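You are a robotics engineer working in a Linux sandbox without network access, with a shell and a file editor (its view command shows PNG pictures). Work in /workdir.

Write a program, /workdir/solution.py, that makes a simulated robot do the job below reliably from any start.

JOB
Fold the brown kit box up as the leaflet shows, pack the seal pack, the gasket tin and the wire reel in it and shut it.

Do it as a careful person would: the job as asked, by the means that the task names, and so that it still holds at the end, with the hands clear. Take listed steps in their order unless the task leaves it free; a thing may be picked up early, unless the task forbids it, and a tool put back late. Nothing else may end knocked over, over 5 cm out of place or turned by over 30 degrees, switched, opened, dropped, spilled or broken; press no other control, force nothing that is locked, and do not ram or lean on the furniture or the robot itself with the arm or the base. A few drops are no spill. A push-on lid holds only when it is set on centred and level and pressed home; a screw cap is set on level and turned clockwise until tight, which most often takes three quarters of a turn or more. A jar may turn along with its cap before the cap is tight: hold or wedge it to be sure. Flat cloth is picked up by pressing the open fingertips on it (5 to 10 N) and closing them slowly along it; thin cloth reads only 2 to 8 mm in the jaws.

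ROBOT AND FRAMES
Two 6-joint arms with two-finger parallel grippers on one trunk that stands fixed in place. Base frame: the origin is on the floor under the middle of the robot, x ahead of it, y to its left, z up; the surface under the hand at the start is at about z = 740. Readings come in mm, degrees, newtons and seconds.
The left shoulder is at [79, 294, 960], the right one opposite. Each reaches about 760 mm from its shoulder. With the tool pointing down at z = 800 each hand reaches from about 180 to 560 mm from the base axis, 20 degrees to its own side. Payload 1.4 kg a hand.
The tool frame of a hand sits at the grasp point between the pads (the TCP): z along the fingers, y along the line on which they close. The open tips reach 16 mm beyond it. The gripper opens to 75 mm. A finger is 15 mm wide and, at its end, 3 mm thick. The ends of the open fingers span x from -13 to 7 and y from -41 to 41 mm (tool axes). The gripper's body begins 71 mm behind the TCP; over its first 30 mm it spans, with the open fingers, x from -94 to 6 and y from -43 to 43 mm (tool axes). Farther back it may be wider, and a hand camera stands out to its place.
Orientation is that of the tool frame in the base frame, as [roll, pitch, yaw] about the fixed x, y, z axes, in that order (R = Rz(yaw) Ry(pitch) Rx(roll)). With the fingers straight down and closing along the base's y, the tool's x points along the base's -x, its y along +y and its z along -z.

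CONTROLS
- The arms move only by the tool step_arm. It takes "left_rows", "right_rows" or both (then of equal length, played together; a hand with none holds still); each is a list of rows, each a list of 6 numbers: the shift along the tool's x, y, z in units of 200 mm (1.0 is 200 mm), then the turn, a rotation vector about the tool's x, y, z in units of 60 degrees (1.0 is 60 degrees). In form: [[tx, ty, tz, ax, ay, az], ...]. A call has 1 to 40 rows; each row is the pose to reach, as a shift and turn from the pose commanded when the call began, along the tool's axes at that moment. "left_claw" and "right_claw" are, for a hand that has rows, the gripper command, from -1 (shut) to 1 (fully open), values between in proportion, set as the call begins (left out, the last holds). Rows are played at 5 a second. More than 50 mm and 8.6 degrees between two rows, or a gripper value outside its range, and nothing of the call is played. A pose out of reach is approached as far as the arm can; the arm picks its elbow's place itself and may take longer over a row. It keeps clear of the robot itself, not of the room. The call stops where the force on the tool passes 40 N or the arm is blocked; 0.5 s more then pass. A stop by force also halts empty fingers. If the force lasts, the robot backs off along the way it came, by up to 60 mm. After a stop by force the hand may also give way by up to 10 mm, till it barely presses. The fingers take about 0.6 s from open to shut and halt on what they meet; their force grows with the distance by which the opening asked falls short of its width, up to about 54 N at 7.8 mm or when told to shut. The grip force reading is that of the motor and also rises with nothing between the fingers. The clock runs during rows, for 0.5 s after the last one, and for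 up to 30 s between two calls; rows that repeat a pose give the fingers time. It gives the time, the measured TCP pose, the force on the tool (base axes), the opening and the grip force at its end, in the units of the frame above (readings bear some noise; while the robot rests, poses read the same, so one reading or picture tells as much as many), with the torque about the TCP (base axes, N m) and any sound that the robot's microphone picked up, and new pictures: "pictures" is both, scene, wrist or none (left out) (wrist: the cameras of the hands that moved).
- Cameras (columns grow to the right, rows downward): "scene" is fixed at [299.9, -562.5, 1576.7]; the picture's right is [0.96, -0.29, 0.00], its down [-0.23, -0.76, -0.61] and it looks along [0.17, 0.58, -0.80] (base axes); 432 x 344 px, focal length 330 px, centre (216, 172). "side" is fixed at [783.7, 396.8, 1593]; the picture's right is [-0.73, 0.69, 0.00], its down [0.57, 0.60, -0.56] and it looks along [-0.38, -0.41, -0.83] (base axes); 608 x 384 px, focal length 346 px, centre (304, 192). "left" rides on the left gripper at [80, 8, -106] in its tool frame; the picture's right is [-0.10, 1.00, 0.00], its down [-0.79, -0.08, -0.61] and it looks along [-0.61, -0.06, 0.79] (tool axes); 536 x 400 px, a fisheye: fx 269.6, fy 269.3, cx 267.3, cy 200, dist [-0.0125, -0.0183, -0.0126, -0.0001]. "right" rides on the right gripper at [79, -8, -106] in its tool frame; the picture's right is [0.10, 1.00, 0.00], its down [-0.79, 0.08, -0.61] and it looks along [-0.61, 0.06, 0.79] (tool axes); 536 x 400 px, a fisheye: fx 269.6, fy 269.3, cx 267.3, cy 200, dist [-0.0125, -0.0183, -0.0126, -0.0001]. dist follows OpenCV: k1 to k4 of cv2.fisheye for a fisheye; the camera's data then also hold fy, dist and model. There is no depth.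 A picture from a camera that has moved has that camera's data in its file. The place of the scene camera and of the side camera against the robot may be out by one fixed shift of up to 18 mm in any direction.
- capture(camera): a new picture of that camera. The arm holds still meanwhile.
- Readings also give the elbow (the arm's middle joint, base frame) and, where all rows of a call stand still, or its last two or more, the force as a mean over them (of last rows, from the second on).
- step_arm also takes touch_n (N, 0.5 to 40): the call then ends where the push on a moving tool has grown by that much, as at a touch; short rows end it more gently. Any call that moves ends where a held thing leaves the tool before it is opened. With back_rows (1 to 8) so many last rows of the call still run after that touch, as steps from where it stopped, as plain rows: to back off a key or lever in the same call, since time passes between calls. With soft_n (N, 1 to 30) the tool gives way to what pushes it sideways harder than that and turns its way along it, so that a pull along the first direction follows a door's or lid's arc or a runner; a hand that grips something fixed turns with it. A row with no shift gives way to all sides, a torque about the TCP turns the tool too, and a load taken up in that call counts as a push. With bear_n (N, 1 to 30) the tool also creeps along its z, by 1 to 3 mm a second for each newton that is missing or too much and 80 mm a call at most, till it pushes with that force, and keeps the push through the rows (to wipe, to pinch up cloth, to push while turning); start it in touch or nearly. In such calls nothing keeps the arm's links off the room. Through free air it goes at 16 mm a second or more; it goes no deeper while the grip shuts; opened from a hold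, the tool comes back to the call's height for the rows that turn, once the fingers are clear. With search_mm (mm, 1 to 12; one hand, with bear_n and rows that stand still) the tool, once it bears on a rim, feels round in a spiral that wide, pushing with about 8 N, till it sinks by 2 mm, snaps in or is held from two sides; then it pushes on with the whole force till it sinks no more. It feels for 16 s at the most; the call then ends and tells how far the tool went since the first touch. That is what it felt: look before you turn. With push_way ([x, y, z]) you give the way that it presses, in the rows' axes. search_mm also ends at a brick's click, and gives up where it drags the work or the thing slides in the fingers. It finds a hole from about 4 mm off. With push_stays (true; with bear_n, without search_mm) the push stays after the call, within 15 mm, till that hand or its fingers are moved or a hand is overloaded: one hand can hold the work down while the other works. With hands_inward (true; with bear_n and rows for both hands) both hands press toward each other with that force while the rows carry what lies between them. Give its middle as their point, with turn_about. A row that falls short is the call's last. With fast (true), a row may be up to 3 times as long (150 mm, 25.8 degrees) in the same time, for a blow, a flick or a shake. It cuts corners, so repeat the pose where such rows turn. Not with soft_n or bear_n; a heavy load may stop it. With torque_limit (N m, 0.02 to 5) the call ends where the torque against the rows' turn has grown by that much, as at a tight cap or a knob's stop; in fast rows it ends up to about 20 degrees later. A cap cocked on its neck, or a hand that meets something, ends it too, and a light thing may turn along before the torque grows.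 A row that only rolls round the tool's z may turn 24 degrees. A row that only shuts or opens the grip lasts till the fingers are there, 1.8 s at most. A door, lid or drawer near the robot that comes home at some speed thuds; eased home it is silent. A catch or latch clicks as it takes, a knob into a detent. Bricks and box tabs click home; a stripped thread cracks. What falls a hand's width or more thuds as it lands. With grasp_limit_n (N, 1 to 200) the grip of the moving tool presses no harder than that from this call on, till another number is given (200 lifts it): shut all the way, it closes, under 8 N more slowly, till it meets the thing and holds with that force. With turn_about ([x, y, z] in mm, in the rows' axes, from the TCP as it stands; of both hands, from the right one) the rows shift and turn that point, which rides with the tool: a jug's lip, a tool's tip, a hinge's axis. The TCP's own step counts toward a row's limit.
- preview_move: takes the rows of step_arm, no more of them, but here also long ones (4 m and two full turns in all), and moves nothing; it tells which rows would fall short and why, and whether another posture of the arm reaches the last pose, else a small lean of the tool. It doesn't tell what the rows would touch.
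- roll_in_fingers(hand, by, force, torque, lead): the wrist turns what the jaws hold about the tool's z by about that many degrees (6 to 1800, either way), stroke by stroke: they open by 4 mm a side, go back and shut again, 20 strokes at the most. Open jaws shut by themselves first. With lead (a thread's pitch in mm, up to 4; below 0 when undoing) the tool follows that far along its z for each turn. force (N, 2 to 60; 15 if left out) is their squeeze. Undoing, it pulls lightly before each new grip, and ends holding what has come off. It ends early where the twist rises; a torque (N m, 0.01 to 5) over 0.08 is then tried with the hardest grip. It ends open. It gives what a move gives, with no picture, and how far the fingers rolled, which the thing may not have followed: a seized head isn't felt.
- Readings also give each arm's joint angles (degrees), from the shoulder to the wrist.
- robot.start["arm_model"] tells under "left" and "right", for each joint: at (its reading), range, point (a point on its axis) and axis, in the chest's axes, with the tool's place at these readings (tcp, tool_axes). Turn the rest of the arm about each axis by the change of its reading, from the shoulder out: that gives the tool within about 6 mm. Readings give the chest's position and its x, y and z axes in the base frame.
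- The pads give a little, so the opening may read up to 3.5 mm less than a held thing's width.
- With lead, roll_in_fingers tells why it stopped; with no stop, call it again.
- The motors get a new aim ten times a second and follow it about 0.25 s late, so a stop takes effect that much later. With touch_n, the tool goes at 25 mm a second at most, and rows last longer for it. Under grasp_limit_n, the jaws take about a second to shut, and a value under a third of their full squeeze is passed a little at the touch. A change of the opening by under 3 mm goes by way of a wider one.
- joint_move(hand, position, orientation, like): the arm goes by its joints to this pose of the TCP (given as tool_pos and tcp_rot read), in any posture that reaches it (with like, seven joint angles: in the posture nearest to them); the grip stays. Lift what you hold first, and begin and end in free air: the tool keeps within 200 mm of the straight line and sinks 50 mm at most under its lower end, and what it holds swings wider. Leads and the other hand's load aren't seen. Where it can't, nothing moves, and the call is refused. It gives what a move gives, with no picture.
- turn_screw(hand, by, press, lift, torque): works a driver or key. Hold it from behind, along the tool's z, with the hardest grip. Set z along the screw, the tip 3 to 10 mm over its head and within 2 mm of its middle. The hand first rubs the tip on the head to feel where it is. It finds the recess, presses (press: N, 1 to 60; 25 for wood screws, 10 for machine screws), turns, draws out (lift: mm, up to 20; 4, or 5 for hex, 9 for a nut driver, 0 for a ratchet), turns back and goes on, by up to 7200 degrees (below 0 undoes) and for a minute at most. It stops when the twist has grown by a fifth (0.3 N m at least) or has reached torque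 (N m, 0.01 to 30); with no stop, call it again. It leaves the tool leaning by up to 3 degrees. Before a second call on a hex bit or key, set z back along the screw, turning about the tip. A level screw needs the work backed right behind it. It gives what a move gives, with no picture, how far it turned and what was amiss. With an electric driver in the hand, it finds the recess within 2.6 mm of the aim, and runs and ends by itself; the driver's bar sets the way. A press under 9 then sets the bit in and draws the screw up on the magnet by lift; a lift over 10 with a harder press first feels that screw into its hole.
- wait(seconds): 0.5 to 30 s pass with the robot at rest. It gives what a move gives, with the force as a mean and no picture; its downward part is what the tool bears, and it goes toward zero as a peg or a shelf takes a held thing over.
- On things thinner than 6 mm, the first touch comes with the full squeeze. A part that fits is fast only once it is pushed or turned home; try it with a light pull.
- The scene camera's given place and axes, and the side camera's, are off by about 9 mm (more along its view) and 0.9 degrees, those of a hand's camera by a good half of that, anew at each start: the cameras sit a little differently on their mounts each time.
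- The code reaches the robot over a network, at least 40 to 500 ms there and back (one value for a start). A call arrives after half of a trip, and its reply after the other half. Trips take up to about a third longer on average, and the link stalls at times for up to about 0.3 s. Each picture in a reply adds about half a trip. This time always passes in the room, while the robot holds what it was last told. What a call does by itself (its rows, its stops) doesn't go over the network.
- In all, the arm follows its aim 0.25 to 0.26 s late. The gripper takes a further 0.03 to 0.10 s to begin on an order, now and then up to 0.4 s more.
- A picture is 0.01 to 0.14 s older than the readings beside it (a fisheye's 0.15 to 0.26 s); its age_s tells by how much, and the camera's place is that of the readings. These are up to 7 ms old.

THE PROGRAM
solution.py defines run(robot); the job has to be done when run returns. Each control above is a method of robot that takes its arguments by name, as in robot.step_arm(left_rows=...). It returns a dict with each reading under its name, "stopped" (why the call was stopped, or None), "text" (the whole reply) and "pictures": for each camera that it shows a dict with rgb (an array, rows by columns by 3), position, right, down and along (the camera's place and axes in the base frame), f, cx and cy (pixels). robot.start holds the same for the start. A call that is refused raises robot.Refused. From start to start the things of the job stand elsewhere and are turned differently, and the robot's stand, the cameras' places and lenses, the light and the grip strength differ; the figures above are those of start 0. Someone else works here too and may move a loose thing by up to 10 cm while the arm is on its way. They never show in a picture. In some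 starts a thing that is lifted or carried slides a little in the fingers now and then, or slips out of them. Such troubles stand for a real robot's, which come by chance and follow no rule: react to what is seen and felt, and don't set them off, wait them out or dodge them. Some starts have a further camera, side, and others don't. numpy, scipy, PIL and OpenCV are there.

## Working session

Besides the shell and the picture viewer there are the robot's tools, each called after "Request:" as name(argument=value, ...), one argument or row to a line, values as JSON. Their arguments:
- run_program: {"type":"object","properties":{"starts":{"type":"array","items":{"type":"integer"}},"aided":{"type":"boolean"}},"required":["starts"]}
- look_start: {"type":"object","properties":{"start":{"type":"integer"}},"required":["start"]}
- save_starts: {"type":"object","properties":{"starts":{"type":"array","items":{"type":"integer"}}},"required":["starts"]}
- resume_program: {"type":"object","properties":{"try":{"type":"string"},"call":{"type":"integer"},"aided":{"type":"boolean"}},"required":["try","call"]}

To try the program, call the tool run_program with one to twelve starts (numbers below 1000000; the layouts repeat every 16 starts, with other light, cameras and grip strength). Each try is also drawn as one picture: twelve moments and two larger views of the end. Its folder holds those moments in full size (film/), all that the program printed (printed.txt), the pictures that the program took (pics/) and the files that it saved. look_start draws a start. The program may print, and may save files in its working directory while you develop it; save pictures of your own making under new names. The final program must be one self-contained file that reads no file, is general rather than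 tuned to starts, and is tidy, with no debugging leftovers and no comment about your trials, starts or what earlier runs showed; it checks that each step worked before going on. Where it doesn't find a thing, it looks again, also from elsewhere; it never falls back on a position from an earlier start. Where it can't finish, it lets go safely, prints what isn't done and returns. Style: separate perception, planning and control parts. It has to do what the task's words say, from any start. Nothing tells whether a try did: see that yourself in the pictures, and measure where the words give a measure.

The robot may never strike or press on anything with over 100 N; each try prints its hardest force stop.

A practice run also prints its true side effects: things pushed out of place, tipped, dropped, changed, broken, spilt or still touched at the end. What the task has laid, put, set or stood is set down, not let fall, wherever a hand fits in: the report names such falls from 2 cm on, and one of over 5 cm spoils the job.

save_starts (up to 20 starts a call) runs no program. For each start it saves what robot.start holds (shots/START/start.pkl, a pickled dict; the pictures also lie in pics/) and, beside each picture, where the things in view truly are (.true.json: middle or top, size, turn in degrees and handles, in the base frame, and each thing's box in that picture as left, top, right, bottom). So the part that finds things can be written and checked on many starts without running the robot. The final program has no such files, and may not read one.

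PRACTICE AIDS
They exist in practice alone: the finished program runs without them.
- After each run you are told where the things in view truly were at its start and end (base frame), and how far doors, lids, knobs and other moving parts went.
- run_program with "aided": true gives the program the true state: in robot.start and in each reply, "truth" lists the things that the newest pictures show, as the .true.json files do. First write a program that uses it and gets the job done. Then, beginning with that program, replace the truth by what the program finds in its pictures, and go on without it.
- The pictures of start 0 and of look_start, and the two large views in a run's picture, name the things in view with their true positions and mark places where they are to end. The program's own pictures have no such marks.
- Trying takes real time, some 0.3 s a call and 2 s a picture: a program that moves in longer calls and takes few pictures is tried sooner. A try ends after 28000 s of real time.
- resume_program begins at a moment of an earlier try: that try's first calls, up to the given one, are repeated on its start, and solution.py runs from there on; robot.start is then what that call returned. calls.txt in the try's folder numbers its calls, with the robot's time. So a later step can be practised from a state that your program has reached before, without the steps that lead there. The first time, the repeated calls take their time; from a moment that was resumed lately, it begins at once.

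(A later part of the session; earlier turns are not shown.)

```bash
cd /workdir; cat src/40_plan.py src/50_views.py src/52_folds.py src/55_handling.py
```

```text
# ---------------------------------------------------------------- planning: free paths

def hand_spheres(opening):
    """Spheres (x, y, z, radius) in the tool frame that cover a hand."""
    spheres = [(x, y, -86, 19) for x in (-79, -44, -9) for y in (-28, 0, 28)]
    spheres += [(-44, 0, z, 31) for z in (-118, -145, -175)]
    spheres += [(x, 0, -122, 9) for x in (0, 20, 40, 60)] + [(83, 0, -117, 20)]
    for sign in (-1, 1):
        spheres += [(x, sign * (opening / 2 + 12), -64, 13) for x in (-84, -64, -44, -24, -4)]
        for height, radius in ((3, 3), (10, 4), (20, 5), (32, 6), (46, 8), (60, 9)):
            for x in np.linspace(6 - radius, min(6 - radius, radius - 0.87 * height), 1 + height // 15):
                spheres.append((x, sign * (opening / 2 + 0.8 * radius), 16 - height, radius))
    return np.array(spheres, float)


def distance_to_block(points, low, high):
    outside = np.maximum(np.maximum(low - points, points - high), 0)
    return np.sqrt((outside * outside).sum(-1))


class Router:
    """Finds joint paths on which the arms keep clear of each other, their stand, the table and what is on it."""

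    STAND = (vec(-100, -415, 830), vec(202, 415, 896))
    MARGIN = 14

    def __init__(self, kinematics):
        self.kinematics = kinematics
        self.blocks = []

    def avoid(self, box, table, places):
        """Keeps the arms off the box, the leaflet and the items at these places."""
        self.blocks = [(box.panels[name].inverse(), panel.outline.min(0) - CARD / 2 * Z, panel.outline.max(0) + CARD / 2 * Z)
                       for name, panel in PANELS.items()]
        for item, place in places.items():
            half = vec(item.length, item.width, 0) / 2
            self.blocks.append((place.inverse(), -half, half + item.height * Z))
        if table is not None:
            leaflet = table_pose(table.foot[0], 0, -math.degrees(math.atan(table.foot[1]))) @ Pose(R=turn(Y, 29))
            self.blocks.append((leaflet.inverse(), vec(0, -450, 0), vec(200, 300, 310)))

    def rest(self, hand):
        """Joints that hold a hand up on its own side."""
        y = 250 if hand == "left" else -250
        return self.kinematics[hand].solve(Pose((370, y, 930), tool_axes((0.25, 0, -1), -X)))[0]

    def body(self, hand, joints, spheres):
        kinematics = self.kinematics[hand]
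        read, points, axes = kinematics.chain(joints)
        true = kinematics.true_pose(joints)
        points = points + true.p - read.p
        wrist = true((-44, 0, -166))
        motor = axes[4] * np.sign(axes[4] @ (points[4] - wrist))
        arm = [wrist + motor * 45, wrist + motor * 68] + [points[3] + (points[2] - points[3]) * k / 7 for k in range(8)]
        return np.vstack([true(spheres[:, :3]), arm]), np.r_[spheres[:, 3], 35, 35, 44, [37] * 7]

    def room(self, body, floor=TABLE_Z + CARD):
        """Clearance of an arm from the floor under it, the stand and the things to avoid."""
        centres, radii = body
        gaps = [centres[:, 2] - floor, distance_to_block(centres, *self.STAND)]
        gaps += [distance_to_block(frame(centres), low, high) for frame, low, high in self.blocks]
        return (np.min(gaps, 0) - radii).min()

    @staticmethod
    def apart(a, b):
        return (np.linalg.norm(a[0][:, None] - b[0], axis=-1) - a[1][:, None] - b[1]).min()

    def raised(self, hand, joints, height):
        """Joints with the tool this much higher, leaning outwards where the wrist needs it."""
        kinematics = self.kinematics[hand]
        tool, _, axes = kinematics.chain(joints)
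        for lean in (0, 10, 20, 30):
            higher, miss = kinematics.solve(Pose(tool.p + height * Z, turn(axes[3], -lean) @ tool.R), joints)
            if miss < 1:
                break
        return higher

    def route(self, hand, start, goal, height, by_rest=False):
        """Joint angles in steps of at most 5 degrees."""
        stops = [start, goal]
        if height:
            tops = [self.kinematics[hand].chain(q)[0].p[2] for q in stops]
            stops[1:1] = [self.raised(hand, q, max(0, min(tops) + height - top)) for q, top in zip(stops, tops)]
        if by_rest:
            stops.insert(len(stops) // 2, self.rest(hand))
        path = [start]
        for a, b in zip(stops, stops[1:]):
            steps = max(math.ceil((np.abs(b - a) * (1.3, 1.3, 1.3, 1, 1, 0.7)).max() / 5), 1)
            path += [a + (b - a) * k / steps for k in range(1, steps + 1)]
        return path

    def plan(self, now, goals, spheres):
        """Equally long joint paths for both arms; an arm without a goal stays."""
        routes = {}
        for hand in HANDS:
            options = [(0, False), (50, False), (110, False), (180, False), (80, True), (180, True)]
            paths = (self.route(hand, now[hand], goals[hand], *o) for o in options) if hand in goals else [[now[hand]]]
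            scored = []
            for path in paths:
                bodies = [self.body(hand, joints, spheres[hand]) for joints in path]
                rooms = [self.room(body) for body in bodies]
                scored.append((min(rooms) - min(self.MARGIN, rooms[0], rooms[-1]), path, bodies))
            best = max(score for score, _, _ in scored)
            routes[hand] = [(path, bodies) for score, path, bodies in scored if score >= min(best, -1)]
        choices = []
        for left, left_bodies in routes["left"]:
            for right, right_bodies in routes["right"]:
                steps, gap = self.interleave(left_bodies, right_bodies)
                plan = {"left": [left[i] for i, _ in steps], "right": [right[j] for _, j in steps]}
                choices.append((min(gap, -1), -len(steps), plan))
                if gap >= -1:
                    break
            if choices[-1][0] >= -1:
                break
        return max(choices, key=lambda choice: choice[:2])[2]

    def interleave(self, left, right):
        """Steps through two paths, one arm waiting for the other where needed, and the clearance that is missing."""
        gaps = np.array([[self.apart(a, b) for b in right] for a in left])
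        gaps -= min(2 * self.MARGIN, gaps[0, 0], gaps[-1, -1])
        cost = np.full((len(left) + 1, len(right) + 1), np.inf)
        cost[0, 0] = 0
        for i in range(len(left)):
            for j in range(len(right)):
                cost[i + 1, j + 1] = 1 + min(gaps[i, j], 0) ** 2 + min(cost[i, j], cost[i, j + 1], cost[i + 1, j])
        steps = [(len(left) - 1, len(right) - 1)]
        while steps[0] != (0, 0):
            i, j = steps[0]
            steps.insert(0, min([(i - 1, j - 1), (i - 1, j), (i, j - 1)], key=lambda s: cost[s[0] + 1, s[1] + 1]))
        return steps, min(gaps[step] for step in steps)


# ---------------------------------------------------------------- planning: where the hands go

def hand_pose(frame, place, along, camera_side, point=TIP, force=None):
    """The tool pose that puts a point of the fingers at a place; all is given in a frame."""
    R = tool_axes(along, camera_side)
    pose = frame @ Pose(np.asarray(place, float) - R @ point, R)
    return pose if force is None else Push(pose, frame.R @ force, point)


def view(frame, u, v, z, lean_u, lean_v, swing):
    """A pose for looking; the camera is swung anticlockwise from the robot's side of the hand."""
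    return hand_pose(frame, (u, v, z), (lean_u, lean_v, -1), turn(Z, swing) @ -X)


def view_pair(frame, u, v, z, lean_u, lean_v, swing):
    """Mirrored poses for both hands, leaning inwards and with the cameras swung outwards."""
    return {hand: view(frame, u, m * v, z, lean_u, -m * lean_v, -m * swing) for hand, m in zip(HANDS, (1, -1))}


def survey_views(shift=0):
    """High views that together cover the table."""
    frame = table_pose(400 + shift, -50, 0)
    return [view_pair(frame, *values) for values in
            ((0, 400, 200, 0.1, 0, 90), (20, 200, 190, 0.15, 0.2, 80), (10, 170, 220, 0.45, 0, 0))]


def calibration_views(blank):
    """Varied close views of the flat blank."""
    frame = table_pose(max(blank["x"], 420), blank["y"] - 30, 0)
    return [view_pair(frame, *values) for values in
            ((-40, 120, 130, 0.1, 0.6, 50), (20, 120, 110, 0.4, 0.5, 10), (-80, 130, 110, 0.1, 0.2, -30),
             (-80, 110, 90, -0.1, 0.9, 70), (-50, 150, 160, 0.1, 0.1, 70))]


def box_views(box):
    """Pairs of views from which the box can be measured, the best first."""
    if box["back wall"] + box["lid"] > 100:
        pairs = (((30, 110, 140, 0, -0.5, -80), (-40, -130, 180, 0.15, 0.3, -30)),
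                 ((-60, 150, 120, 0.3, -0.7, 0), (-10, -150, 130, 0, 0.5, -20)))
    elif box["back wall"] + box["lid"] > 22:
        pairs = (((-40, 20, 140, 0.1, -0.6, -50), (-80, -250, 200, 0.3, 0.15, 0)),
                 ((-80, -60, 125, 0.3, -0.6, 10), (20, -250, 240, 0.2, 0.2, 70)))
    else:
        pairs = (((-90, 130, 125, 0.1, -0.4, -20), (30, -130, 120, 0.1, 0.25, 70)),
                 ((20, 130, 130, 0, -0.5, -60), (-80, -160, 110, 0.2, 0.1, -10)))
    frame = table_pose(np.clip(box["x"], 385, 470), box["y"], 0)
    return [{hand: view(frame, *values) for hand, values in zip(HANDS, pair)} for pair in pairs]


def item_view(place):
    """A view from just above an item."""
    x, y = place.p[:2]
    return hand_pose(table_pose(max(x - 15, 300), y, 0), (0, 0, 95), (0.15, 0, -1), Y if y > -50 else -Y)


class Pin:
    """Shut fingers that press a flat panel onto the table."""

    def __init__(self, hand, u, v, along, camera_side=-X, force=18, floor=CARD):
        self.hand, self.other = hand, other_hand(hand)
        self.place, self.along, self.camera_side, self.force = vec(u, v, floor), along, camera_side, force

    def over(self, frame, height):
        return hand_pose(frame, self.place + height * Z, self.along, self.camera_side)

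    def pressing(self, frame, along_u=0, along_v=0):
        return Push(self.over(frame, 0), frame.R @ (along_u, along_v, -self.force))


def jaw(offset):
    """The tip of one finger, this far from the middle of the jaws."""
    return vec(3, offset, 16)


def astride(box, v, z, tilt, offset=0, force=None, lean=0.1, u=0):
    """Jaws that close along v, tilted to point towards the front, with one tip at v, z."""
    return hand_pose(box.pose, (u, v, z), (lean, sin(tilt), -cos(tilt)), -X, jaw(offset), force and (0, *force))


def on_panel(box, name, angles, place, along, camera_side, point=TIP):
    """A hand that rides with a panel; it is described on the flat blank."""
    return hand_pose(box.pose @ panel_pose(name, angles), place, along, camera_side, point)


def backed_off(pose, distance):
    return pose @ Pose((0, 0, -distance))


def flap_height(box):
    return box.panels["flap"]((0, -323.5, 0))[2] - TABLE_Z


def lid_lift(box, angle, push):
    """A fingertip that pushes on the edge of the flap, so that friction carries it up with the finger."""
    radius = 242 - angle ** 2 / 200
    force = (push * cos(angle) + sin(angle), cos(angle) - push * sin(angle))
    return astride(box, -81.5 - radius * cos(angle), radius * sin(angle), 10, -38, force)


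def lid_handle(box, angle, push=0, lift=0, bend=0):
    """A pinch on the flap of the raised lid."""
    up, tip = vec(0, -cos(angle), sin(angle)), vec(0, -cos(angle + bend), sin(angle + bend))
    return hand_pose(box.pose, vec(-20, -130.5, 1.5) + 153 * up + 14 * tip, 0.1 * X - tip, -X,
                     force=lift * np.cross(up, X) - push * up)


def lid_lever(box, s, angle, lean, push=0):
    """The pinch on the upright lid while it rolls the blank about the crease of one side."""
    crease = vec(s * 86.5, 0, 1.5)
    arm = turn(Y, s * angle) @ (vec(-20, -130.5, 168.5) - crease)
    return hand_pose(box.pose, crease + arm, (sin(lean), 0, -cos(lean)), -X, force=s * push * np.cross(Y, unit(arm) * (1, 0, 1)))


class SideSweep:
    """One finger of the left hand that lifts a side and pushes it over."""

    OPENING = 50

    def __init__(self, box, s):
        self.box, self.s = box, s
        self.along = vec(0.1 if s == FAR else 0.15, -0.6, -1)

    def finger(self, place, force=None):
        camera_side = (-0.1 if self.s == FAR else 0, 0.6, 0)
        return hand_pose(self.box.pose, place, self.along, camera_side, (6, self.s * self.OPENING / 2, 16), force)

    def axes(self, angle):
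        """The directions in which the side folds on, in which it rises, and of its crease."""
        return np.column_stack([(-self.s * sin(angle), 0, cos(angle)), (self.s * cos(angle), 0, sin(angle)), Y])

    def on_side(self, angle, offset):
        return vec(self.s * 86.5, 35, 1.5) + self.axes(angle) @ offset

    def outside(self, u, v, z):
        return self.finger((self.s * u, v, z))

    def lifting(self, angle):
        force = (-self.s * np.interp(angle, (22, 45, 90), (6, 4, 3)), 0, np.interp(angle, (22, 60, 90), (1.5, 1, 0)))
        return self.finger(self.on_side(angle, (-1.5, 49, 0)) + 14 * unit(self.along), force)

    def folding(self, angle, gap=0):
        return self.finger(self.on_side(angle, (-2 - gap, 37, -7))), self.box.pose.R @ self.axes(angle)


def ear_grip(box, s, t, angle):
    """A pinch from above on an ear of an upright side."""
    reach, camera_side, leans = (44, t, (0.35, 0.3, 0.15)) if s == FAR else (27, -t, (0.1, -0.05, -0.1))
    return on_panel(box, ear(s, t), {side(s): 86, ear(s, t): angle}, (s * 108.5, t * (78.2 + reach), 1.5),
                    (-s, -t * np.interp(angle, (0, 90, 140), leans), 0), camera_side * Y)


def tipping_grip(box, angle, lift=0):
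    """A pinch on the near side while it tips the box about the crease of the front wall."""
    crease, R = vec(0, 81.5, 1.5), turn(X, -angle)
    return hand_pose(box.pose, crease + R @ (vec(-89, -35, 28) - crease), turn(X, -0.2 * angle) @ (0.1, 0.2, -1), -Y,
                     force=lift * R @ Z)


def front_lift(box, angle, push):
    """A fingertip behind the inner wall while the front wall rises."""
    v, z = 81.5 + 86 * cos(angle) + 2 * sin(angle), 1.5 + 86 * sin(angle) - 2 * cos(angle)
    return astride(box, v, z, -np.interp(angle, (60, 90), (40, 20)), 25, (-push * sin(angle), push * cos(angle)))


def front_fold(box, angle):
    """The same fingertip while it bends the inner wall over the upright front wall, and the axes of its push."""
    out, onward = vec(0, cos(angle), sin(angle)), vec(0, -sin(angle), cos(angle))
    _, v, z = vec(0, 81.5, 50.4) + 38 * out - 3 * onward
    return astride(box, v, z, -20, 25), box.pose.R @ np.column_stack([onward, out, X])


def on_front(box, v, z, tilt=0, offset=0, force=None):
    """The left hand at the front wall, off its middle, which leaves room for the right one."""
    return astride(box, v, z, tilt, offset, force, u=32)


def wall_roll(box):
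    """Openings and paths with which the inner finger rolls the inner wall down. The outer one ends behind the front wall.

    An inner wall that is well creased would slip from under the finger, so the outer one first stands the front wall up.
    """
    def stroke(opening, finger, *stops):
        return opening, [on_front(box, v, z, tilt, finger * opening / 2, force) for v, z, tilt, force in stops]

    if box["wall top"] + box["inner wall"] < 54:
        return [stroke(52, BACK, (132, 80, -28, None), (108, 84, -28, (-1, 0)), (80, 88, -26, (-1.5, 0)), (52, 82, -22, (-2, -1)),
                       (41, 68, -14, (-2, -4)), (37, 53, -6, (-0.5, -5)), (36, 40, 0, (0, -5)), (38, 26, 0, (1, -5)))]
    behind = 92 + 44 * cos(box["front wall"])
    return [stroke(75, FRONT, (behind + 6, 75, -55, None), (behind, 30, -55, None), (87, 30, -55, (-2.5, 0))),
            stroke(46, FRONT, (84.5, 32, -55, (-3, 0)), (84.5, 32, -45, (-3, 0)), (84.5, 34, -30, (-2.5, -3)),
                   (84.5, 31, -16, (-1, -4.5)), (84.5, 27, 0, (0, -5)))]


def over_front(box, v, z, press=0, tilt=64):
    """Shut fingers that reach over the front wall from inside. They are rolled so that their lowest edge is about level."""
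    along = vec(0.15, sin(tilt), -cos(tilt))
    return hand_pose(box.pose, (-48, v, z), along, turn(unit(along), 30) @ -X, force=-press * Z)


def flap_grip(box, wall, lid, flap, u):
    """A pinch on the flap at these angles of the back wall, the lid and the flap."""
    return on_panel(box, "flap", {"back wall": wall, "lid": lid, "flap": flap}, (u, -298, 1.5), (0.1, 1, 0), -X)


def wing_grip(box, s, angle, flipped=False):
    """A pinch on a wing from its front end. Flipped, the hand is turned over, which suits the end of the far wing's fold."""
    lean, camera_side = (40, s) if flipped else (10 if s == NEAR else np.interp(angle, (0, 30, 75), (-14, -8, 10)), -s)
    return on_panel(box, wing(s), {**box.values, wing(s): angle}, (s * (110 if flipped else 112), -245 if flipped else -248, 1.5),
                    (-s * sin(lean), cos(lean), 0), camera_side * X)


def under_lid(box, v, z, force=None, lean=0.15):
    """The right hand behind the box, as flat as the table lets it lie."""
    return astride(box, v, z, 70, 0, force, lean)


LID_OPENING = 72
SIDE_WAIT, EAR_TOP = 6, 150


def lid_press(box, slope, force, v=-80):
    """Open jaws with one fingertip on the back wall and the other on the lid, which rises at this slope."""
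    tilt = slope + math.degrees(math.asin((1.5 + 16.4 * cos(slope)) / (LID_OPENING + 3)))
    pose = astride(box, v, 34, tilt, -LID_OPENING / 2, lean=0.15 * cos(tilt) + 0.05)
    return Push(pose, box.pose.R @ (0, *force), jaw(LID_OPENING / 2))


def flap_guide(box, v, force=None):
    """Shut fingers just above the front wall, tilted so that the face which meets the flap is upright."""
    return astride(box, v, 66, -17, -3, force)


# ---------------------------------------------------------------- planning: making room and handling the items

WORK_AREA = np.array([(u, v, 0) for u, v in mirrored([(70, -385), (112, -350), (155, -300), (170, -150), (170, 185),
                                                      (120, 230), (55, 262)])], float)
SPOTS = dict(zip(ITEMS, ((-33, 24), (42, 30), (15, -36))))
PACKING_ROOM = vec(-75, -70), vec(75, 58)  # clear of where the wings and the flap come down


def work_place(table, y=5):
    """Where the blank is folded: well on the table, and clear of the robot's stand and of the leaflet."""
    farthest = min(table.far_limit(y - 140) - 143, table.far_limit(y + 140) - 143, table.far_limit(y + 45) - 150)
    return table_pose(min(max(425, table.near_limit(y) + 122), farthest), y, 0)


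def needed_room(blank, goal):
    """The part of the table that is needed to drag the blank to its goal and to fold it there."""
    outlines = [outline for share in np.linspace(0, 1, 12) for outline in blank_outlines(blank.pose.towards(goal, share))]
    return Region((Region.inside(outlines).distances < 12) | (Region.inside([goal(WORK_AREA)]).distances == 0))


def parking_spots(item, places, table, needed):
    """Bare spots out of the way for an item, the handiest first."""
    spots, here = Region.GRID[::5, ::5].reshape(-1, 3), places[item].p
    room = np.min([table.not_bare.distance(spots), needed.distance(spots)] +
                  [np.linalg.norm(spots - place.p, axis=1) - radius_of(other) - 10 for other, place in places.items()
                   if other != item], 0) - radius_of(item)
    cost = np.linalg.norm(spots - here, axis=1) + 0.7 * np.abs(spots[:, 0] - 400) - 6 * np.minimum(room, 25)
    return [spots[k] for k in np.argsort(cost) if room[k] > 4]


def hand_for(place):
    return "left" if place.p[1] > -50 else "right"


def corners_of(item):
    return np.array([(a * item.length / 2, b * item.width / 2, 0) for a in (-1, 1) for b in (-1, 1)])


def is_packed(item, place, box):
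    inside = box.pose.inverse() @ place
    points, radius = (inside.p[None], item.width / 2) if is_round(item) else (inside(corners_of(item)), 0)
    return bool((points[:, :2] - radius > PACKING_ROOM[0]).all() and (points[:, :2] + radius < PACKING_ROOM[1]).all())


def load_spheres(item, grasp):
    """Spheres in the tool frame that cover a held item."""
    centres = corners_of(item) - 11 * np.sign(corners_of(item)) + item.height / 2 * Z
    return np.column_stack([grasp.inverse()(centres), np.full(4, 13)])


class Handling:
    """Chooses how a hand takes hold of an item and how it sets it down."""

    ROOMY = 8

    def __init__(self, router, table, hand, item):
        self.router, self.table, self.hand, self.item = router, table, hand, item

    def merit(self, pose, opening):
        """The hand's clearance at a pose, less a penalty for not quite reaching it."""
        kinematics = self.router.kinematics[self.hand]
        joints = kinematics.joints_for(pose)
        centres, radii = self.router.body(self.hand, joints, hand_spheres(opening))
        clutter = np.hypot(self.table.clutter.distance(centres), np.maximum(centres[:, 2] - TABLE_Z - 30, 0)) - radii
        room = min(self.router.room((centres, radii), floor=0), clutter.min(), self.ROOMY)
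        return room - np.dot(kinematics.true_pose(joints).gap(pose), (0.5, 1))

    def grasp(self, place, opening):
        """The tool's pose in the frame of the item."""
        options = []
        for lean in (0, 12, -12, 24, -24, 34):
            for yaw in range(0, 360, 20 if is_round(self.item) else 180):
                axes = turn(Z, yaw) @ turn(Y, lean)
                grasp = hand_pose(Pose(), (0, 0, 11), axes @ -Z, axes @ -X, (0, 0, 9))
                options.append((self.merit(place @ grasp, opening) - 0.15 * abs(lean), grasp))
            merit, grasp = max(options, key=lambda option: option[0])
            if merit > self.ROOMY - 0.15 * abs(lean) - 2:
                break
        return grasp

    def setting(self, targets, grasp, opening):
        """The first of some places for the item at which the hand has room, or else the best."""
        options = []
        for target in targets:
            options.append((self.merit(target @ grasp, opening), target))
            if options[-1][0] > self.ROOMY - 1:
                break
        return max(options, key=lambda option: option[0])[1]
```

```bash
cd /workdir; cat src/60_arms.py src/65_eyes.py src/67_scene.py
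```

```text
# ---------------------------------------------------------------- control: the arms

class Mishap(Exception):
    """A move went wrong; the step may be tried again."""


class Slipped(Mishap):
    """The robot stopped because what the jaws held has left them."""


class Failed(Exception):
    """The job can't be finished."""


class Arms:
    """Moves the tools along true poses, and tells where they are and what the cameras see."""

    def __init__(self, robot):
        self.robot = robot
        self.readings = {name: value for name, value in robot.start.items() if name != "pictures"}
        self.kinematics = {hand: Kinematics(robot.start, hand) for hand in HANDS}
        self.router = Router(self.kinematics)
        self.commanded = {hand: self.read(hand) for hand in HANDS}
        self.loads = dict.fromkeys(HANDS, np.zeros((0, 4)))
        self.adrift = set()
        self.clicks = 0
        for hand, kinematics in self.kinematics.items():
            kinematics.mount = self.read(hand).inverse() @ Camera(robot.start["pictures"][hand]).pose
            kinematics.tool_in_camera = kinematics.mount.inverse()

    def call(self, control, **arguments):
        reply = getattr(self.robot, control)(**arguments)
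        if "left_tool_pos" in reply:
            self.readings = reply
        self.clicks += reply["text"].count("click")
        return reply

    def read(self, hand):
        axes = Rotation.from_euler("xyz", self.readings[hand + "_tcp_rot"], degrees=True).as_matrix()
        return Pose(self.readings[hand + "_tool_pos"], axes)

    def joints(self, hand):
        kinematics = self.kinematics[hand]
        return kinematics.solve(self.read(hand), np.array(self.readings[hand + "_joint angles"])[kinematics.used])[0]

    def tool(self, hand):
        return self.kinematics[hand].true_pose(self.joints(hand))

    def opening(self, hand):
        return self.readings[hand + "_gripper_width"]

    def wait(self, seconds):
        self.call("wait", seconds=seconds)

    def spheres(self):
        """Centres and radii of spheres that cover both arms."""
        bodies = [self.router.body(hand, self.joints(hand), hand_spheres(self.opening(hand))) for hand in HANDS]
        return np.vstack([centres for centres, _ in bodies]), np.concatenate([radii for _, radii in bodies])

    def follow(self, paths, openings=None, step=30, hold=0, **options):
        """Straight moves through lists of poses, both hands in time with each other."""
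        length = max(len(path) for path in paths.values())
        commands = {}
        for hand, path in paths.items():
            kinematics, joints = self.kinematics[hand], self.joints(hand)
            commands[hand] = []
            for pose in path:
                joints = kinematics.joints_for(pose, joints)
                commands[hand].append(kinematics.pushing(joints, pose))
            commands[hand] = commands[hand] or [self.commanded[hand]]
            commands[hand] += commands[hand][-1:] * (max(length, 1) - len(commands[hand]))
        self.play(commands, openings or {}, step, hold, options)

    def steer(self, hand, stops, force, most):
        """Pushes the tips through poses, each with axes for the force, which is adapted to how far the tips lag."""
        for pose, axes in stops:
            for _ in range(3):
                self.follow({hand: [Push(pose, axes @ force)]}, step=8)
                lag = pose(TIP) - self.tool(hand)(TIP)
                force = force + 0.6 * axes.T @ self.kinematics[hand].force_for(self.joints(hand), lag)
                force *= min(1, most / np.linalg.norm(force))
                if np.linalg.norm(lag) < 6:
                    break

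    def travel(self, goals, openings=None, hold=1):
        """Brings hands to poses (None: to rest) along free paths. Jaws close as they set out, and open when they arrive."""
        closing = {hand: width for hand, width in (openings or {}).items() if width < self.opening(hand) + 3}
        opening = {hand: width for hand, width in (openings or {}).items() if hand not in closing}
        now = {hand: self.joints(hand) for hand in HANDS}
        goals = {hand: self.router.rest(hand) if pose is None else self.kinematics[hand].joints_for(pose)
                 for hand, pose in goals.items()}
        spheres = {hand: np.vstack([hand_spheres(closing.get(hand, self.opening(hand))), self.loads[hand]]) for hand in HANDS}
        plan = self.router.plan(now, goals, spheres)
        commands = {hand: [self.kinematics[hand].chain(joints)[0] for joints in plan[hand][1:]] for hand in goals}
        self.play(commands, closing, 48, 0 if opening else hold, {})
        for hand in self.adrift & set(goals):
            self.anchor(hand)
        if opening:
            self.follow(dict.fromkeys(opening, []), opening, hold=max(hold, 2))

    def anchor(self, hand):
        """Rows count from the last command, which a stop leaves uncertain. This commands a hand's pose outright."""
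        pose = self.commanded[hand]
        with suppress(self.robot.Refused):
            self.call("joint_move", hand=hand, position=pose.p.tolist(), like=list(self.readings[hand + "_joint angles"]),
                      orientation=Rotation.from_matrix(pose.R).as_euler("xyz", degrees=True).tolist())
            self.adrift.discard(hand)

    def withdraw(self, hand):
        """Eases a hand where it is, opens it a little and draws it back."""
        here = self.tool(hand)
        for path, hold in (([here], 2), ([backed_off(here, 30), backed_off(here, 50).shifted(25 * Z)], 0)):
            with suppress(Mishap):
                self.follow({hand: path}, {hand: min(75, self.opening(hand) + 20 * hold)}, 15, hold, grasp_limit_n=200)

    def let_go(self):
        """Withdraws both hands, the higher one first."""
        for hand in sorted(HANDS, key=lambda hand: -self.tool(hand).p[2]):
            self.withdraw(hand)

    def play(self, commands, openings, step, hold, options):
        rows = {hand: [] for hand in commands}
        last = {hand: self.commanded[hand] for hand in commands}
        for poses in zip(*commands.values()):
            poses = dict(zip(commands, poses))
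            count = max(math.ceil(max(np.divide(last[hand].gap(poses[hand]), (step, 8.4)))) for hand in poses) or 1
            for hand in poses:
                rows[hand] += [last[hand].towards(poses[hand], (k + 1) / count) for k in range(count)]
            last = poses
        rows = {hand: path + path[-1:] * hold for hand, path in rows.items()}
        for first in range(0, len(next(iter(rows.values()))), 40):
            arguments = dict(options)
            for hand, path in rows.items():
                moves = [self.commanded[hand].inverse() @ pose for pose in path[first:first + 40]]
                arguments[hand + "_rows"] = [np.r_[m.p / 200, to_rotvec(m.R) / 60].tolist() for m in moves]
                if hand in openings:
                    arguments[hand + "_claw"] = float(np.clip(openings[hand] / 37.5 - 1, -1, 1))
            reply = self.call("step_arm", **arguments)
            self.commanded.update({hand: path[first:first + 40][-1] for hand, path in rows.items()})
            short = [hand for hand in HANDS if reply["stopped"] or f"{hand} hand out of reach" in reply["text"]]
            if short:
                self.commanded.update({hand: self.read(hand) for hand in short})
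                self.adrift.update(short)
                raise (Slipped if "left the tool" in reply["text"] else Mishap)(reply["stopped"] or "out of reach")


class Eyes:
    """Takes pictures with the hand cameras, and learns their colours and their true places."""

    def __init__(self, arms):
        self.arms = arms
        self.white = dict.fromkeys(HANDS, (1, 1, 1))
        self.card_tint = dict.fromkeys(HANDS, 0.27)
        self.groups = []

    def shoot(self, hand):
        picture = self.arms.call("capture", camera=hand)["pictures"][hand]
        return Shot(hand, picture, self.arms.kinematics[hand].posture(self.arms.joints(hand)), self.arms.spheres())

    def develop(self, shot):
        pose = self.arms.kinematics[shot.hand].camera_pose(shot.posture)
        camera = Camera(shot.picture, pose, self.white[shot.hand], self.card_tint[shot.hand])
        centres, radii = shot.robot
        apart = np.linalg.norm(centres - pose.p, axis=1) > radii + 25
        camera.robot = centres[apart], radii[apart]
        return camera

    def look(self, hand):
        return self.develop(self.shoot(hand))

    def tour(self, views):
        """Pictures from a list of views. Each has a pose for both hands, or None for one that is to keep out of the way."""
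        shots = []
        for poses in views:
            self.arms.travel(poses, dict.fromkeys(poses, 75), hold=2)
            shots += [self.shoot(hand) for hand, pose in poses.items() if pose]
        return shots

    def learn_colours(self, shots):
        """Balances the cameras' colours, and gives the flat blank as they roughly show it (None if they don't)."""
        for hand in HANDS:
            self.white[hand] = white_of([Camera(shot.picture) for shot in shots if shot.hand == hand])
        blank, match = find_blank([self.develop(shot) for shot in shots])
        for hand in HANDS:
            self.card_tint[hand] = card_tint_of([self.develop(shot) for shot in shots if shot.hand == hand], blank)
        return blank if match > 0.2 else None

    def learn_arms(self, shots, blank):
        """Calibrates the arms on pictures of the flat blank, and gives its place (None if they disagree)."""
        sightings = [s for s in (sight_blank(shot, self.develop(shot), blank) for shot in shots) if s]
        if any(sum(s.hand == hand for s in sightings) < 2 for hand in HANDS):
            return None
        errors, blank, misfit = calibrate(self.arms.kinematics, self.groups + [sightings])
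        if misfit > 2:
            return None
        self.groups.append(sightings)
        for hand, kinematics in self.arms.kinematics.items():
            kinematics.errors = errors[hand]
            cameras = [self.develop(shot) for shot in shots if shot.hand == hand]
            kinematics.tool_in_camera = locate_tool(cameras, kinematics.mount) or kinematics.tool_in_camera
        return blank


class Scene:
    """What is known of the box, the items and the table. It is kept up to date by looking."""

    def __init__(self, arms):
        self.arms, self.eyes = arms, Eyes(arms)
        self.box = self.table = None
        self.places = {}
        self.fixed = ()

    def update(self, box=None, but=None):
        self.box = box or self.box
        self.arms.router.avoid(self.box, self.table, {item: place for item, place in self.places.items() if item != but})

    def survey(self):
        """Finds the blank, the items and the free part of the table."""
        shots = []
        for shift in (0, 60, -40):
            shots += self.eyes.tour(survey_views(shift))
            rough = self.eyes.learn_colours(shots)
            blank = rough and self.eyes.learn_arms(shots, rough)
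            if blank:
                break
        else:
            raise Failed("the flat blank was not found")
        self.update(blank)
        cameras = [self.eyes.develop(shot) for shot in shots]
        for item in ITEMS:
            self.places[item] = find_item(cameras, item)[0]
            cameras.append(self.locate(item))
        self.table = Table(cameras, blank, self.places)
        self.update()

    def calibrate(self):
        """Learns the arms' errors precisely, round the place where the blank now lies."""
        for _ in range(2):
            blank = self.eyes.learn_arms(self.eyes.tour(calibration_views(self.box)), self.box)
            if blank:
                return self.update(blank)
            self.inspect()
        raise Failed("the hand cameras do not agree on the blank")

    def locate(self, item):
        """Looks at an item from close by, searching the table if it is not where it was. Gives the last picture."""
        for shift in (0, 60, -40, None):
            for _ in range(3):
                guess = self.places[item]
                hand = hand_for(guess)
                camera = self.eyes.develop(self.eyes.tour([{hand: item_view(guess), other_hand(hand): None}])[0])
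                place, match = find_item([camera], item, guess.p[:2], (130, 130))
                if match < 0.4:
                    break
                self.places[item] = place
                self.update()
                if place.gap(guess)[0] < 45:
                    return camera
            if shift is not None:
                self.places[item] = find_item([self.eyes.develop(shot) for shot in self.eyes.tour(survey_views(shift))], item)[0]
        raise Failed(f"the {item.name} was not found")

    def inspect(self, expected=None, done=None):
        """Measures the box. Some of its values may have changed, presumably to those expected.

        If it does not look done at first sight, it gets a second look from elsewhere.
        """
        before, expected, cameras = self.box, expected or {}, []
        self.update(before.changed(expected))
        for poses in box_views(self.box) + survey_views()[1:]:
            cameras += [self.eyes.develop(shot) for shot in self.eyes.tour([poses])]
            fit = measure_box(cameras, before, expected, self.fixed)
            if fit.quality > 0.7 - 0.04 * len(cameras):
                self.update(fit.box)
                if done is None or done(fit.box) or len(cameras) > 2:
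                    return
        raise Failed("the box is not in a state that can be made out")
```

```bash
cd /workdir; cat src/70_folder.py
```

```text
# ---------------------------------------------------------------- control: folding

class Folder:
    """The two-handed moves that fold the box. One hand pins it to the table while the other works a crease."""

    LEFT_PIN, RIGHT_PIN = Pin("left", 0, 30, (0.08, -0.45, -1), force=16), Pin("right", -15, -27, (0.13, 0.43, -1), force=20)

    def __init__(self, arms, scene):
        self.arms, self.scene = arms, scene

    @property
    def box(self):
        return self.scene.box

    def pin(self, pin, start=None, opening=0):
        """Presses the pin down, and brings the other hand to a pose if one is given."""
        frame, goals, openings = self.box.pose, {}, {}
        if start is not None:
            goals, openings = {pin.other: start}, {pin.other: opening}
        self.arms.travel({pin.hand: pin.over(frame, 25), **goals}, {pin.hand: 0, **openings})
        self.arms.follow({pin.hand: [pin.over(frame, 0), pin.pressing(frame)]}, step=10)

    def lifting_off(self, pin):
        """A path that takes the load off a pin where it has come to rest, and then lifts it."""
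        contact = pin.over(self.box.pose, 0)
        contact = contact.shifted((self.arms.tool(pin.hand)(TIP) - contact(TIP)) * (1, 1, 0))
        return [contact, contact.shifted(12 * Z), contact.shifted(45 * Z)]

    def unpin(self, pin):
        self.arms.follow({pin.hand: self.lifting_off(pin)}, step=14)

    @contextmanager
    def pinned(self, pin, start, opening):
        self.pin(pin, start, opening)
        try:
            yield pin.other
        except Mishap:
            self.arms.withdraw(pin.other)
        self.unpin(pin)

    def pinch(self, hand, pose, opening=0):
        self.arms.follow({hand: [pose]}, step=15)
        self.arms.follow({hand: [pose]}, {hand: opening}, hold=4)
        if self.arms.opening(hand) < 0.5 * opening + 1.1:
            raise Mishap("the pinch missed")

    def squeeze(self, left, right, force, hold):
        """Shuts the left jaws on card that gives way. The robot may take that for a slip, and slacken both hands."""
        for _ in range(3):
            with suppress(Slipped):
                return self.arms.follow({"left": [left], "right": [right]}, {"left": 0}, 5, hold, grasp_limit_n=force)

    def release(self, hand, pose, opening=30, distance=50):
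        self.arms.follow({hand: [pose]}, {hand: opening}, hold=1)
        self.arms.follow({hand: [backed_off(pose, distance)]})

    def drag(self, goal):
        """Slides the box over the table under two fingertips."""
        place, camera_side = (120, Y) if self.box["front wall"] < 20 else (30, -X)
        pins = Pin("left", 0, place, (0.1, -0.4, -1), camera_side, 6), Pin("right", 0, -105, (0.1, 0.4, -1), -Y, 6)
        start = self.box.pose
        self.arms.travel({pin.hand: pin.over(start, 25) for pin in pins}, dict.fromkeys(HANDS, 0))
        self.arms.follow({pin.hand: [pin.over(start, 0), pin.pressing(start)] for pin in pins}, step=10, hold=1)
        aims = {pin: goal(start.inverse()(self.arms.tool(pin.hand)(TIP))) for pin in pins}
        frames = [start.towards(goal, share) for share in np.linspace(0, 1, 2 + int(np.dot(start.gap(goal), (1 / 40, 1 / 8))))]
        paths = {}
        for pin in pins:
            way = goal(pin.place) - start(pin.place)
            friction = 1.9 * way / max(np.linalg.norm(way), 8)
            paths[pin.hand] = [pin.pressing(frame, *(friction @ frame.R)[:2]) for frame in frames]
        for _ in range(4):
            self.arms.follow(paths, step=12, hold=1)
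            lags = {pin.hand: (aim - self.arms.tool(pin.hand)(TIP)) * (1, 1, 0) for pin, aim in aims.items()}
            paths = {hand: [Push(path[-1].shifted(lags[hand].clip(-10, 10)), path[-1].force)] for hand, path in paths.items()}
            if np.abs(list(lags.values())).max() < 3:
                break
        self.scene.update(self.box.changed({"x": goal.p[0], "y": goal.p[1], "yaw": 0}))
        self.arms.follow({pin.hand: self.lifting_off(pin) for pin in pins}, step=14)

    def lift_lid(self, attempt):
        """Creases the lid, so that the flap stays off the table."""
        box, arms, push = self.box, self.arms, 7 + attempt % 3
        pin = Pin("left", 0, -10, (0.08, -0.33, -1), Y)
        with self.pinned(pin, astride(box, -333, 20, 10, -38), 75) as hand:
            arms.follow({hand: [astride(box, -330, 0, 10, -38), astride(box, -329, 0, 10, -38, (0, -3))]}, step=6, hold=1)
            arms.follow({hand: [astride(box, -324, 0, 10, -38, (push, -3))], pin.hand: [pin.pressing(box.pose, 0, -0.4 * push)]},
                        step=8, hold=1)
            arms.follow({hand: [lid_lift(box, 3, push)]}, step=5)
            for angles in ((8,), (14, 20), (28, 36, 40)):
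                path = [lid_lift(box, angle, np.interp(angle, (28, 36, 40), (push, 5, 4.5))) for angle in angles]
                arms.follow({hand: path}, step=10)
                if arms.tool(hand).gap(path[-1])[0] > 30:
                    raise Mishap("the finger slipped off the flap")
            arms.follow({hand: [lid_lift(box, 30, 3), astride(box, -345, 70, 30, -38)], pin.hand: [pin.pressing(box.pose)]}, step=25)

    def crease_sides(self, attempt):
        """Takes the lid as a lever and rolls the blank against each side in turn, so that these stay off the table."""
        box, arms, hand = self.box, self.arms, "right"
        pin = Pin("left", 0, 5, (0.08, -0.45, -1), Y)
        self.pin(pin, astride(box, -340, 30, 45, -38), 75)
        arms.follow({hand: [astride(box, v, z, 45, -38) for v, z in ((-335, 6), (-305, 6), (-290, 50))] + [lid_handle(box, 57)]},
                    step=20)
        self.pinch(hand, lid_handle(box, 57), 1.5)
        arms.follow({hand: [lid_handle(box, angle, 3, 1) for angle in (65, 75, 90)]}, step=25)
        self.unpin(pin)
        for s, lean, top in ((FAR, 14, 48), (NEAR, 38, np.interp(box["x"], (390, 405), (42, 48)))):
            pin = Pin("left", s * 110, 15, (0.1, -0.55, -1), Y)
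            self.pin(pin)
            arms.follow({hand: [lid_lever(box, s, angle, lean, 2.5) for angle in np.linspace(8, top, 6)]}, step=15)
            arms.wait(4)
            arms.follow({hand: [lid_lever(box, s, 36, lean), lid_lever(box, s, 24, lean, -1)]})
            self.unpin(pin)
            arms.follow({hand: [lid_lever(box, s, 12, lean + 12 * s), lid_lever(box, s, 0, lean + 24 * s)]})
        pin = Pin("left", 0, 20, (0.08, -0.5, -1), Y, 14)
        self.pin(pin)
        arms.follow({hand: [lid_handle(box, angle, bend=max(0, 50 - angle)) for angle in (75, 60, 45, 30, 15, 5, -2)]})
        arms.wait(2)
        self.release(hand, lid_handle(box, 12, bend=30), 40)
        self.unpin(pin)

    def raise_side(self, s, attempt):
        box, arms, sweep = self.box, self.arms, SideSweep(self.box, s)
        pin = Pin("right", -55 if s == FAR else 20, -22, (0.1, 0.72, -1), force=20)
        with self.pinned(pin, sweep.outside(142, 27, 45), sweep.OPENING) as hand:
            arms.follow({hand: [sweep.outside(142, 27, 5)]}, step=10, hold=1)
            arms.follow({hand: [sweep.lifting(22)], pin.hand: [pin.pressing(box.pose, 2 * s)]}, step=8)
            arms.follow({hand: [sweep.lifting(angle) for angle in (30, 40, 52, 65, 78, 90)]}, step=8)
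            arms.steer(hand, [sweep.folding(angle) for angle in (95, 105, 115, 125, 135, 142, 148)], vec(4, 0, 0), 8)
            arms.wait(SIDE_WAIT)
            arms.follow({hand: [sweep.folding(angle, 4)[0] for angle in (130, 110)] +
                               [sweep.outside(100, 35, 45), sweep.outside(100, 55, 80)]}, step=20)

    def fold_ear(self, s, t, attempt):
        box, arms = self.box, self.arms
        pin = Pin("right" if t == FRONT else "left", 0, -t * 102, (0.1, t * 0.5, -1), force=14)
        now, top = max(box[ear(s, t)], 0 if s == FAR else 14), EAR_TOP if t == FRONT else 157
        with self.pinned(pin, ear_grip(box, s, t, now).shifted(45 * Z), 45 if now < 45 else 30) as hand:
            self.pinch(hand, ear_grip(box, s, t, now))
            arms.follow({hand: [ear_grip(box, s, t, angle) for angle in np.linspace(now, top, 8)[1:]]}, step=13)
            arms.wait(5 if t == FRONT else 8)
            arms.follow({hand: [ear_grip(box, s, t, angle) for angle in (120, 100, 88)]}, step=20)
            self.release(hand, ear_grip(box, s, t, 88))

    def crease_front(self, attempt):
        """Tips the box against its pinned front wall, so that this stays off the table."""
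        box, arms = self.box, self.arms
        with self.pinned(Pin("left", 0, 110, (0.08, -0.6, -1)), tipping_grip(box, 0).shifted(45 * Z), 40) as hand:
            self.pinch(hand, tipping_grip(box, 0), 1.5)
            arms.follow({hand: [tipping_grip(box, angle, 1.5) for angle in (5, 12, 20, 28, 35, 42)]}, step=12)
            arms.wait(4)
            arms.follow({hand: [tipping_grip(box, 24), tipping_grip(box, 12), tipping_grip(box, 0, -2)]}, step=15)
            self.release(hand, tipping_grip(box, 0), 40)

    def raise_front(self, attempt):
        box, arms = self.box, self.arms
        with self.pinned(self.RIGHT_PIN, astride(box, 200, 40, -30, 25), 50) as hand:
            arms.follow({hand: [astride(box, 198, 3, -35, 25)]}, step=6, hold=1)
            arms.follow({hand: [astride(box, 172, 3, -40, 25, (-1, 0))] +
                               [front_lift(box, *stop) for stop in ((20, 1.5), (45, 1.5), (70, 1.8), (88, 2))]}, step=12)
            arms.steer(hand, [front_fold(box, angle) for angle in (110, 130, 150, 170, 190)], vec(3.5, 0, 0), 7)
            arms.wait(4)
            arms.follow({hand: [front_fold(box, angle)[0] for angle in (160, 130, 100)] +
                               [astride(box, 135, 100, -20, 25), astride(box, 150, 130, -20, 25)]}, step=20)

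    def lock_front(self, attempt):
        """Rolls the inner wall in and holds it to the front wall, while the other hand presses its tabs home."""
        box, arms, strokes, clamped = self.box, self.arms, wall_roll(self.box), False
        opening, path = strokes[0]
        with self.pinned(self.RIGHT_PIN, path[0], opening) as hand:
            for opening, path in strokes:
                arms.follow({hand: path}, {hand: opening}, step=8, hold=1)
            self.free_ears(path[-1])
            self.clamp_front()
            clamped = True
        if clamped:
            self.press_tabs()
            arms.follow({hand: [on_front(box, 78, 17)]}, {hand: 70}, hold=2, grasp_limit_n=200)
            arms.follow({hand: [on_front(box, 78, 80)]})

    def free_ears(self, goal):
        """While the inner wall rests on an ear, the left hand pumps it up and down, which lets the ear slide out."""
        for _ in range(4):
            here = self.arms.tool("left")
            if here(TIP)[2] < TABLE_Z + 35:
                return
            self.arms.follow({"left": [Push(here.shifted(7 * Z), -2.5 * Z), Push(here.shifted(-4 * Z), -5 * Z)] * 4}, step=6)
            self.arms.follow({"left": [goal]}, step=8, hold=2)
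        raise Mishap("an ear holds the inner wall up")

    def clamp_front(self):
        """Squeezes the inner wall against the front wall, taking a new hold if it sticks."""
        box, arms, pin = self.box, self.arms, self.RIGHT_PIN.pressing(self.box.pose)
        for _ in range(3):
            self.squeeze(on_front(box, 78, 17, force=(0, -4)), pin, 20, 7)
            self.squeeze(on_front(box, 78, 17, force=(0, -1.5)), pin, 200, 3)
            if arms.opening("left") <= 11:
                return self.squeeze(on_front(box, 78, 17), pin, 8, 3)
            arms.follow({"left": [on_front(box, 78, 15, force=(0, -2))]}, {"left": arms.opening("left") + 12}, hold=3)
        raise Mishap("the inner wall does not lie against the front wall")

    def press_tabs(self):
        """Presses on the wall top. Tabs that sit beside their slots are let back, and then slid across under the press."""
        box, arms = self.box, self.arms
        way_in = [over_front(box, 10, 72, tilt=52), over_front(box, 55, 74), over_front(box, 88, 70), over_front(box, 88, 60)]
        grip = partial(on_front, box, 78, 16)
        arms.follow({"right": way_in}, step=20)
        for press, slide in ((8, 5), (12, 10), (15, 15)) + ((7, 0), (12, 10), (15, 15)) * 2:
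            if self.tabs_home():
                break
            pressing = over_front(box, 88, 57, press)
            if slide:
                arms.follow({"right": [pressing], "left": [grip(force=(0, -slide))]}, step=10, hold=3)
            else:
                arms.follow({"right": way_in[-1:], "left": [grip()]}, step=10, hold=1)
                arms.follow({"left": [grip()]}, {"left": 14}, hold=3, grasp_limit_n=200)
                arms.follow({"right": [pressing]}, step=10, hold=1)
                self.squeeze(grip(), pressing, 14, 8)
        arms.follow({"right": way_in[::-1], "left": [grip()]}, step=20)

    def tabs_home(self):
        return self.arms.clicks >= 2

    def raise_back(self, attempt):
        box, arms = self.box, self.arms
        grip = flap_grip(box, box["back wall"], box["lid"] + 3, box["flap"] + 8, -20)
        with self.pinned(self.LEFT_PIN, backed_off(grip, 45), 40) as hand:
            self.pinch(hand, grip, 1.5)
            arms.follow({hand: [flap_grip(box, wall, 14, flap, -20) for wall, flap in
                                ((15, 20), (30, 10), (45, 5), (60, 0), (75, 0), (90, -8))]}, step=20)
            arms.wait(4)
            arms.follow({hand: [flap_grip(box, wall, 14, 0, -20) for wall in (70, 55, 45)]}, step=20)
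            self.release(hand, flap_grip(box, 45, 14, 0, -20), 40, 60)

    def fold_wing(self, s, attempt):
        """Pinches a wing and folds it as far over as the hand can turn."""
        box, arms = self.box, self.arms
        flipped = s == FAR and box[wing(s)] > 60
        now, top = max(box[wing(s)], 0 if s == FAR else 25), 145 if s == FAR and not flipped else 158
        grip = partial(wing_grip, box, s, flipped=flipped)
        entry = grip((now + box[wing(s)]) / 2)
        with self.pinned(self.LEFT_PIN, backed_off(entry, 70), 45 if now < 60 else 36) as hand:
            arms.follow({hand: [entry]}, step=15)
            self.pinch(hand, grip(now))
            arms.follow({hand: [grip(angle) for angle in np.linspace(now, top, 8)[1:]]}, step=13)
            arms.wait(8)
            arms.follow({hand: [grip(angle) for angle in (125, 108, 94)]}, step=20)
            self.release(hand, grip(92), 30, 70)

    def fold_flap(self, attempt):
        """Folds the flap only so far that it will press against the front wall and hold the lid shut."""
        box, arms = self.box, self.arms
        wall, lid = box["back wall"], box["lid"]
        grip = flap_grip(box, wall, lid, box["flap"], -44)
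        with self.pinned(self.LEFT_PIN, backed_off(grip, 50), 45) as hand:
            self.pinch(hand, grip)
            stops = ((wall, lid, max(25, box["flap"])), (10, 16, 55), (8, 14, 80), (8, 14, 115), (8, 14, 85), (10, 18, 60))
            arms.follow({hand: [flap_grip(box, *stop, -44) for stop in stops]}, step=20)
            self.release(hand, flap_grip(box, 10, 18, 60, -44))

    def shut(self, attempt):
        """The right hand stands the back wall up and lowers the lid; the left backs the box, then guides the flap in."""
        box, arms = self.box, self.arms
        backstop = Pin("left", 0, 87, (0.08, -0.55, -1), force=14, floor=0)
        arms.travel({"left": backstop.over(box.pose, 25).shifted(box.pose.R @ (12 * Y)),
                     "right": under_lid(box, -350, 55, lean=0.3)}, dict.fromkeys(HANDS, 0))
        arms.follow({"left": [backstop.over(box.pose, 0), backstop.pressing(box.pose)]}, step=10)
        self.stand_back_wall()
        self.lower_lid()
        origin = self.on_lid()[1] - 4
        arms.follow({"left": [backstop.over(box.pose, 0), backstop.over(box.pose, 10).shifted(box.pose.R @ (20 * Y)),
                              flap_guide(box, 125)]}, step=25, hold=1)
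        self.tuck_flap(origin)

    def stand_back_wall(self):
        """A finger lifts the lid close to its crease, so that the back wall follows. Then the other one takes the wall over."""
        box, arms, hand = self.box, self.arms, "right"
        arms.follow({hand: [under_lid(box, -295, 36, lean=0.25), under_lid(box, -235, 36), under_lid(box, -186, 82)]}, step=18)
        arms.follow({hand: [under_lid(box, -147, 32, (1, 0)), under_lid(box, -134, 52, (1.5, 1.2))]}, step=8)
        for opening, v, z, force in ((26, -120, 53, (1.7, 1)), (50, -101, 53, (2, 0.5)), (50, -72, 54, (4.5, -1)),
                                     (61, -70, 61, (4.5, -1.5)), (LID_OPENING, -68, 68, (4.5, -1.5))):
            arms.follow({hand: [under_lid(box, v, z, force)]}, {hand: opening}, step=8)
        _, v, z = box.pose.inverse()(arms.tool(hand)(jaw(-LID_OPENING / 2)))
        if v < -92 or z > 44:
            arms.wait(4)
            raise Mishap("the finger does not hold the back wall upright")

    def on_lid(self):
        """Where the upper fingertip of the right hand is in the box frame."""
        return self.box.pose.inverse()(self.arms.tool("right")(jaw(LID_OPENING / 2)))

    def lower_lid(self):
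        """Lowers the lid until the wings are inside, and lets the creases set."""
        box, arms = self.box, self.arms
        arms.follow({"right": [lid_press(box, slope, (4, -press)) for slope, press in ((48, 1.5), (36, 2.5), (24, 3))]}, step=8, hold=2)
        if self.on_lid()[2] > 86:
            raise Mishap("the lid does not come down")
        arms.wait(5)
        arms.follow({"right": [lid_press(box, 23, (1, -2))]}, step=8, hold=1)

    def tuck_flap(self, origin):
        """The left hand folds the flap and holds it clear of the front wall until the right has pressed the lid down.

        The box slides meanwhile; the right fingertip on the lid tells by how far, counted from its origin.
        """
        box, arms = self.box, self.arms

        def guide(v, force):
            return flap_guide(box, v + np.clip(self.on_lid()[1] - origin, 0, 25), force)

        for v, push in ((80, 2.5), (60, 3)):
            arms.follow({"left": [guide(v, (-push, 0))], "right": [lid_press(box, 22, (push - 0.5, -2.5))]}, step=6)
        for press, push in ((6, 3), (9, 3), (12, 3), (15, 3), (18, 2.4), (21, 1.8)):
            arms.follow({"left": [guide(61, (-push, 2))], "right": [lid_press(box, 14, (2.5, -press))]}, step=5, hold=1)
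            if self.on_lid()[2] < 60:
                break
        else:
            raise Mishap("the flap does not go in")
        arms.follow({"left": [guide(76, (0, 1)).shifted(5 * Z), guide(100, None).shifted(25 * Z)],
                     "right": [lid_press(box, 4, (1, -10))]}, step=12)
        arms.follow({"right": [lid_press(box, 0, (0, -9))]}, step=6, hold=3)
        arms.follow({"right": [lid_press(box, 0, (0, 0), v).shifted(z * Z) for v, z in ((-80, 0), (-86, 30), (-120, 90))]}, step=12)
```

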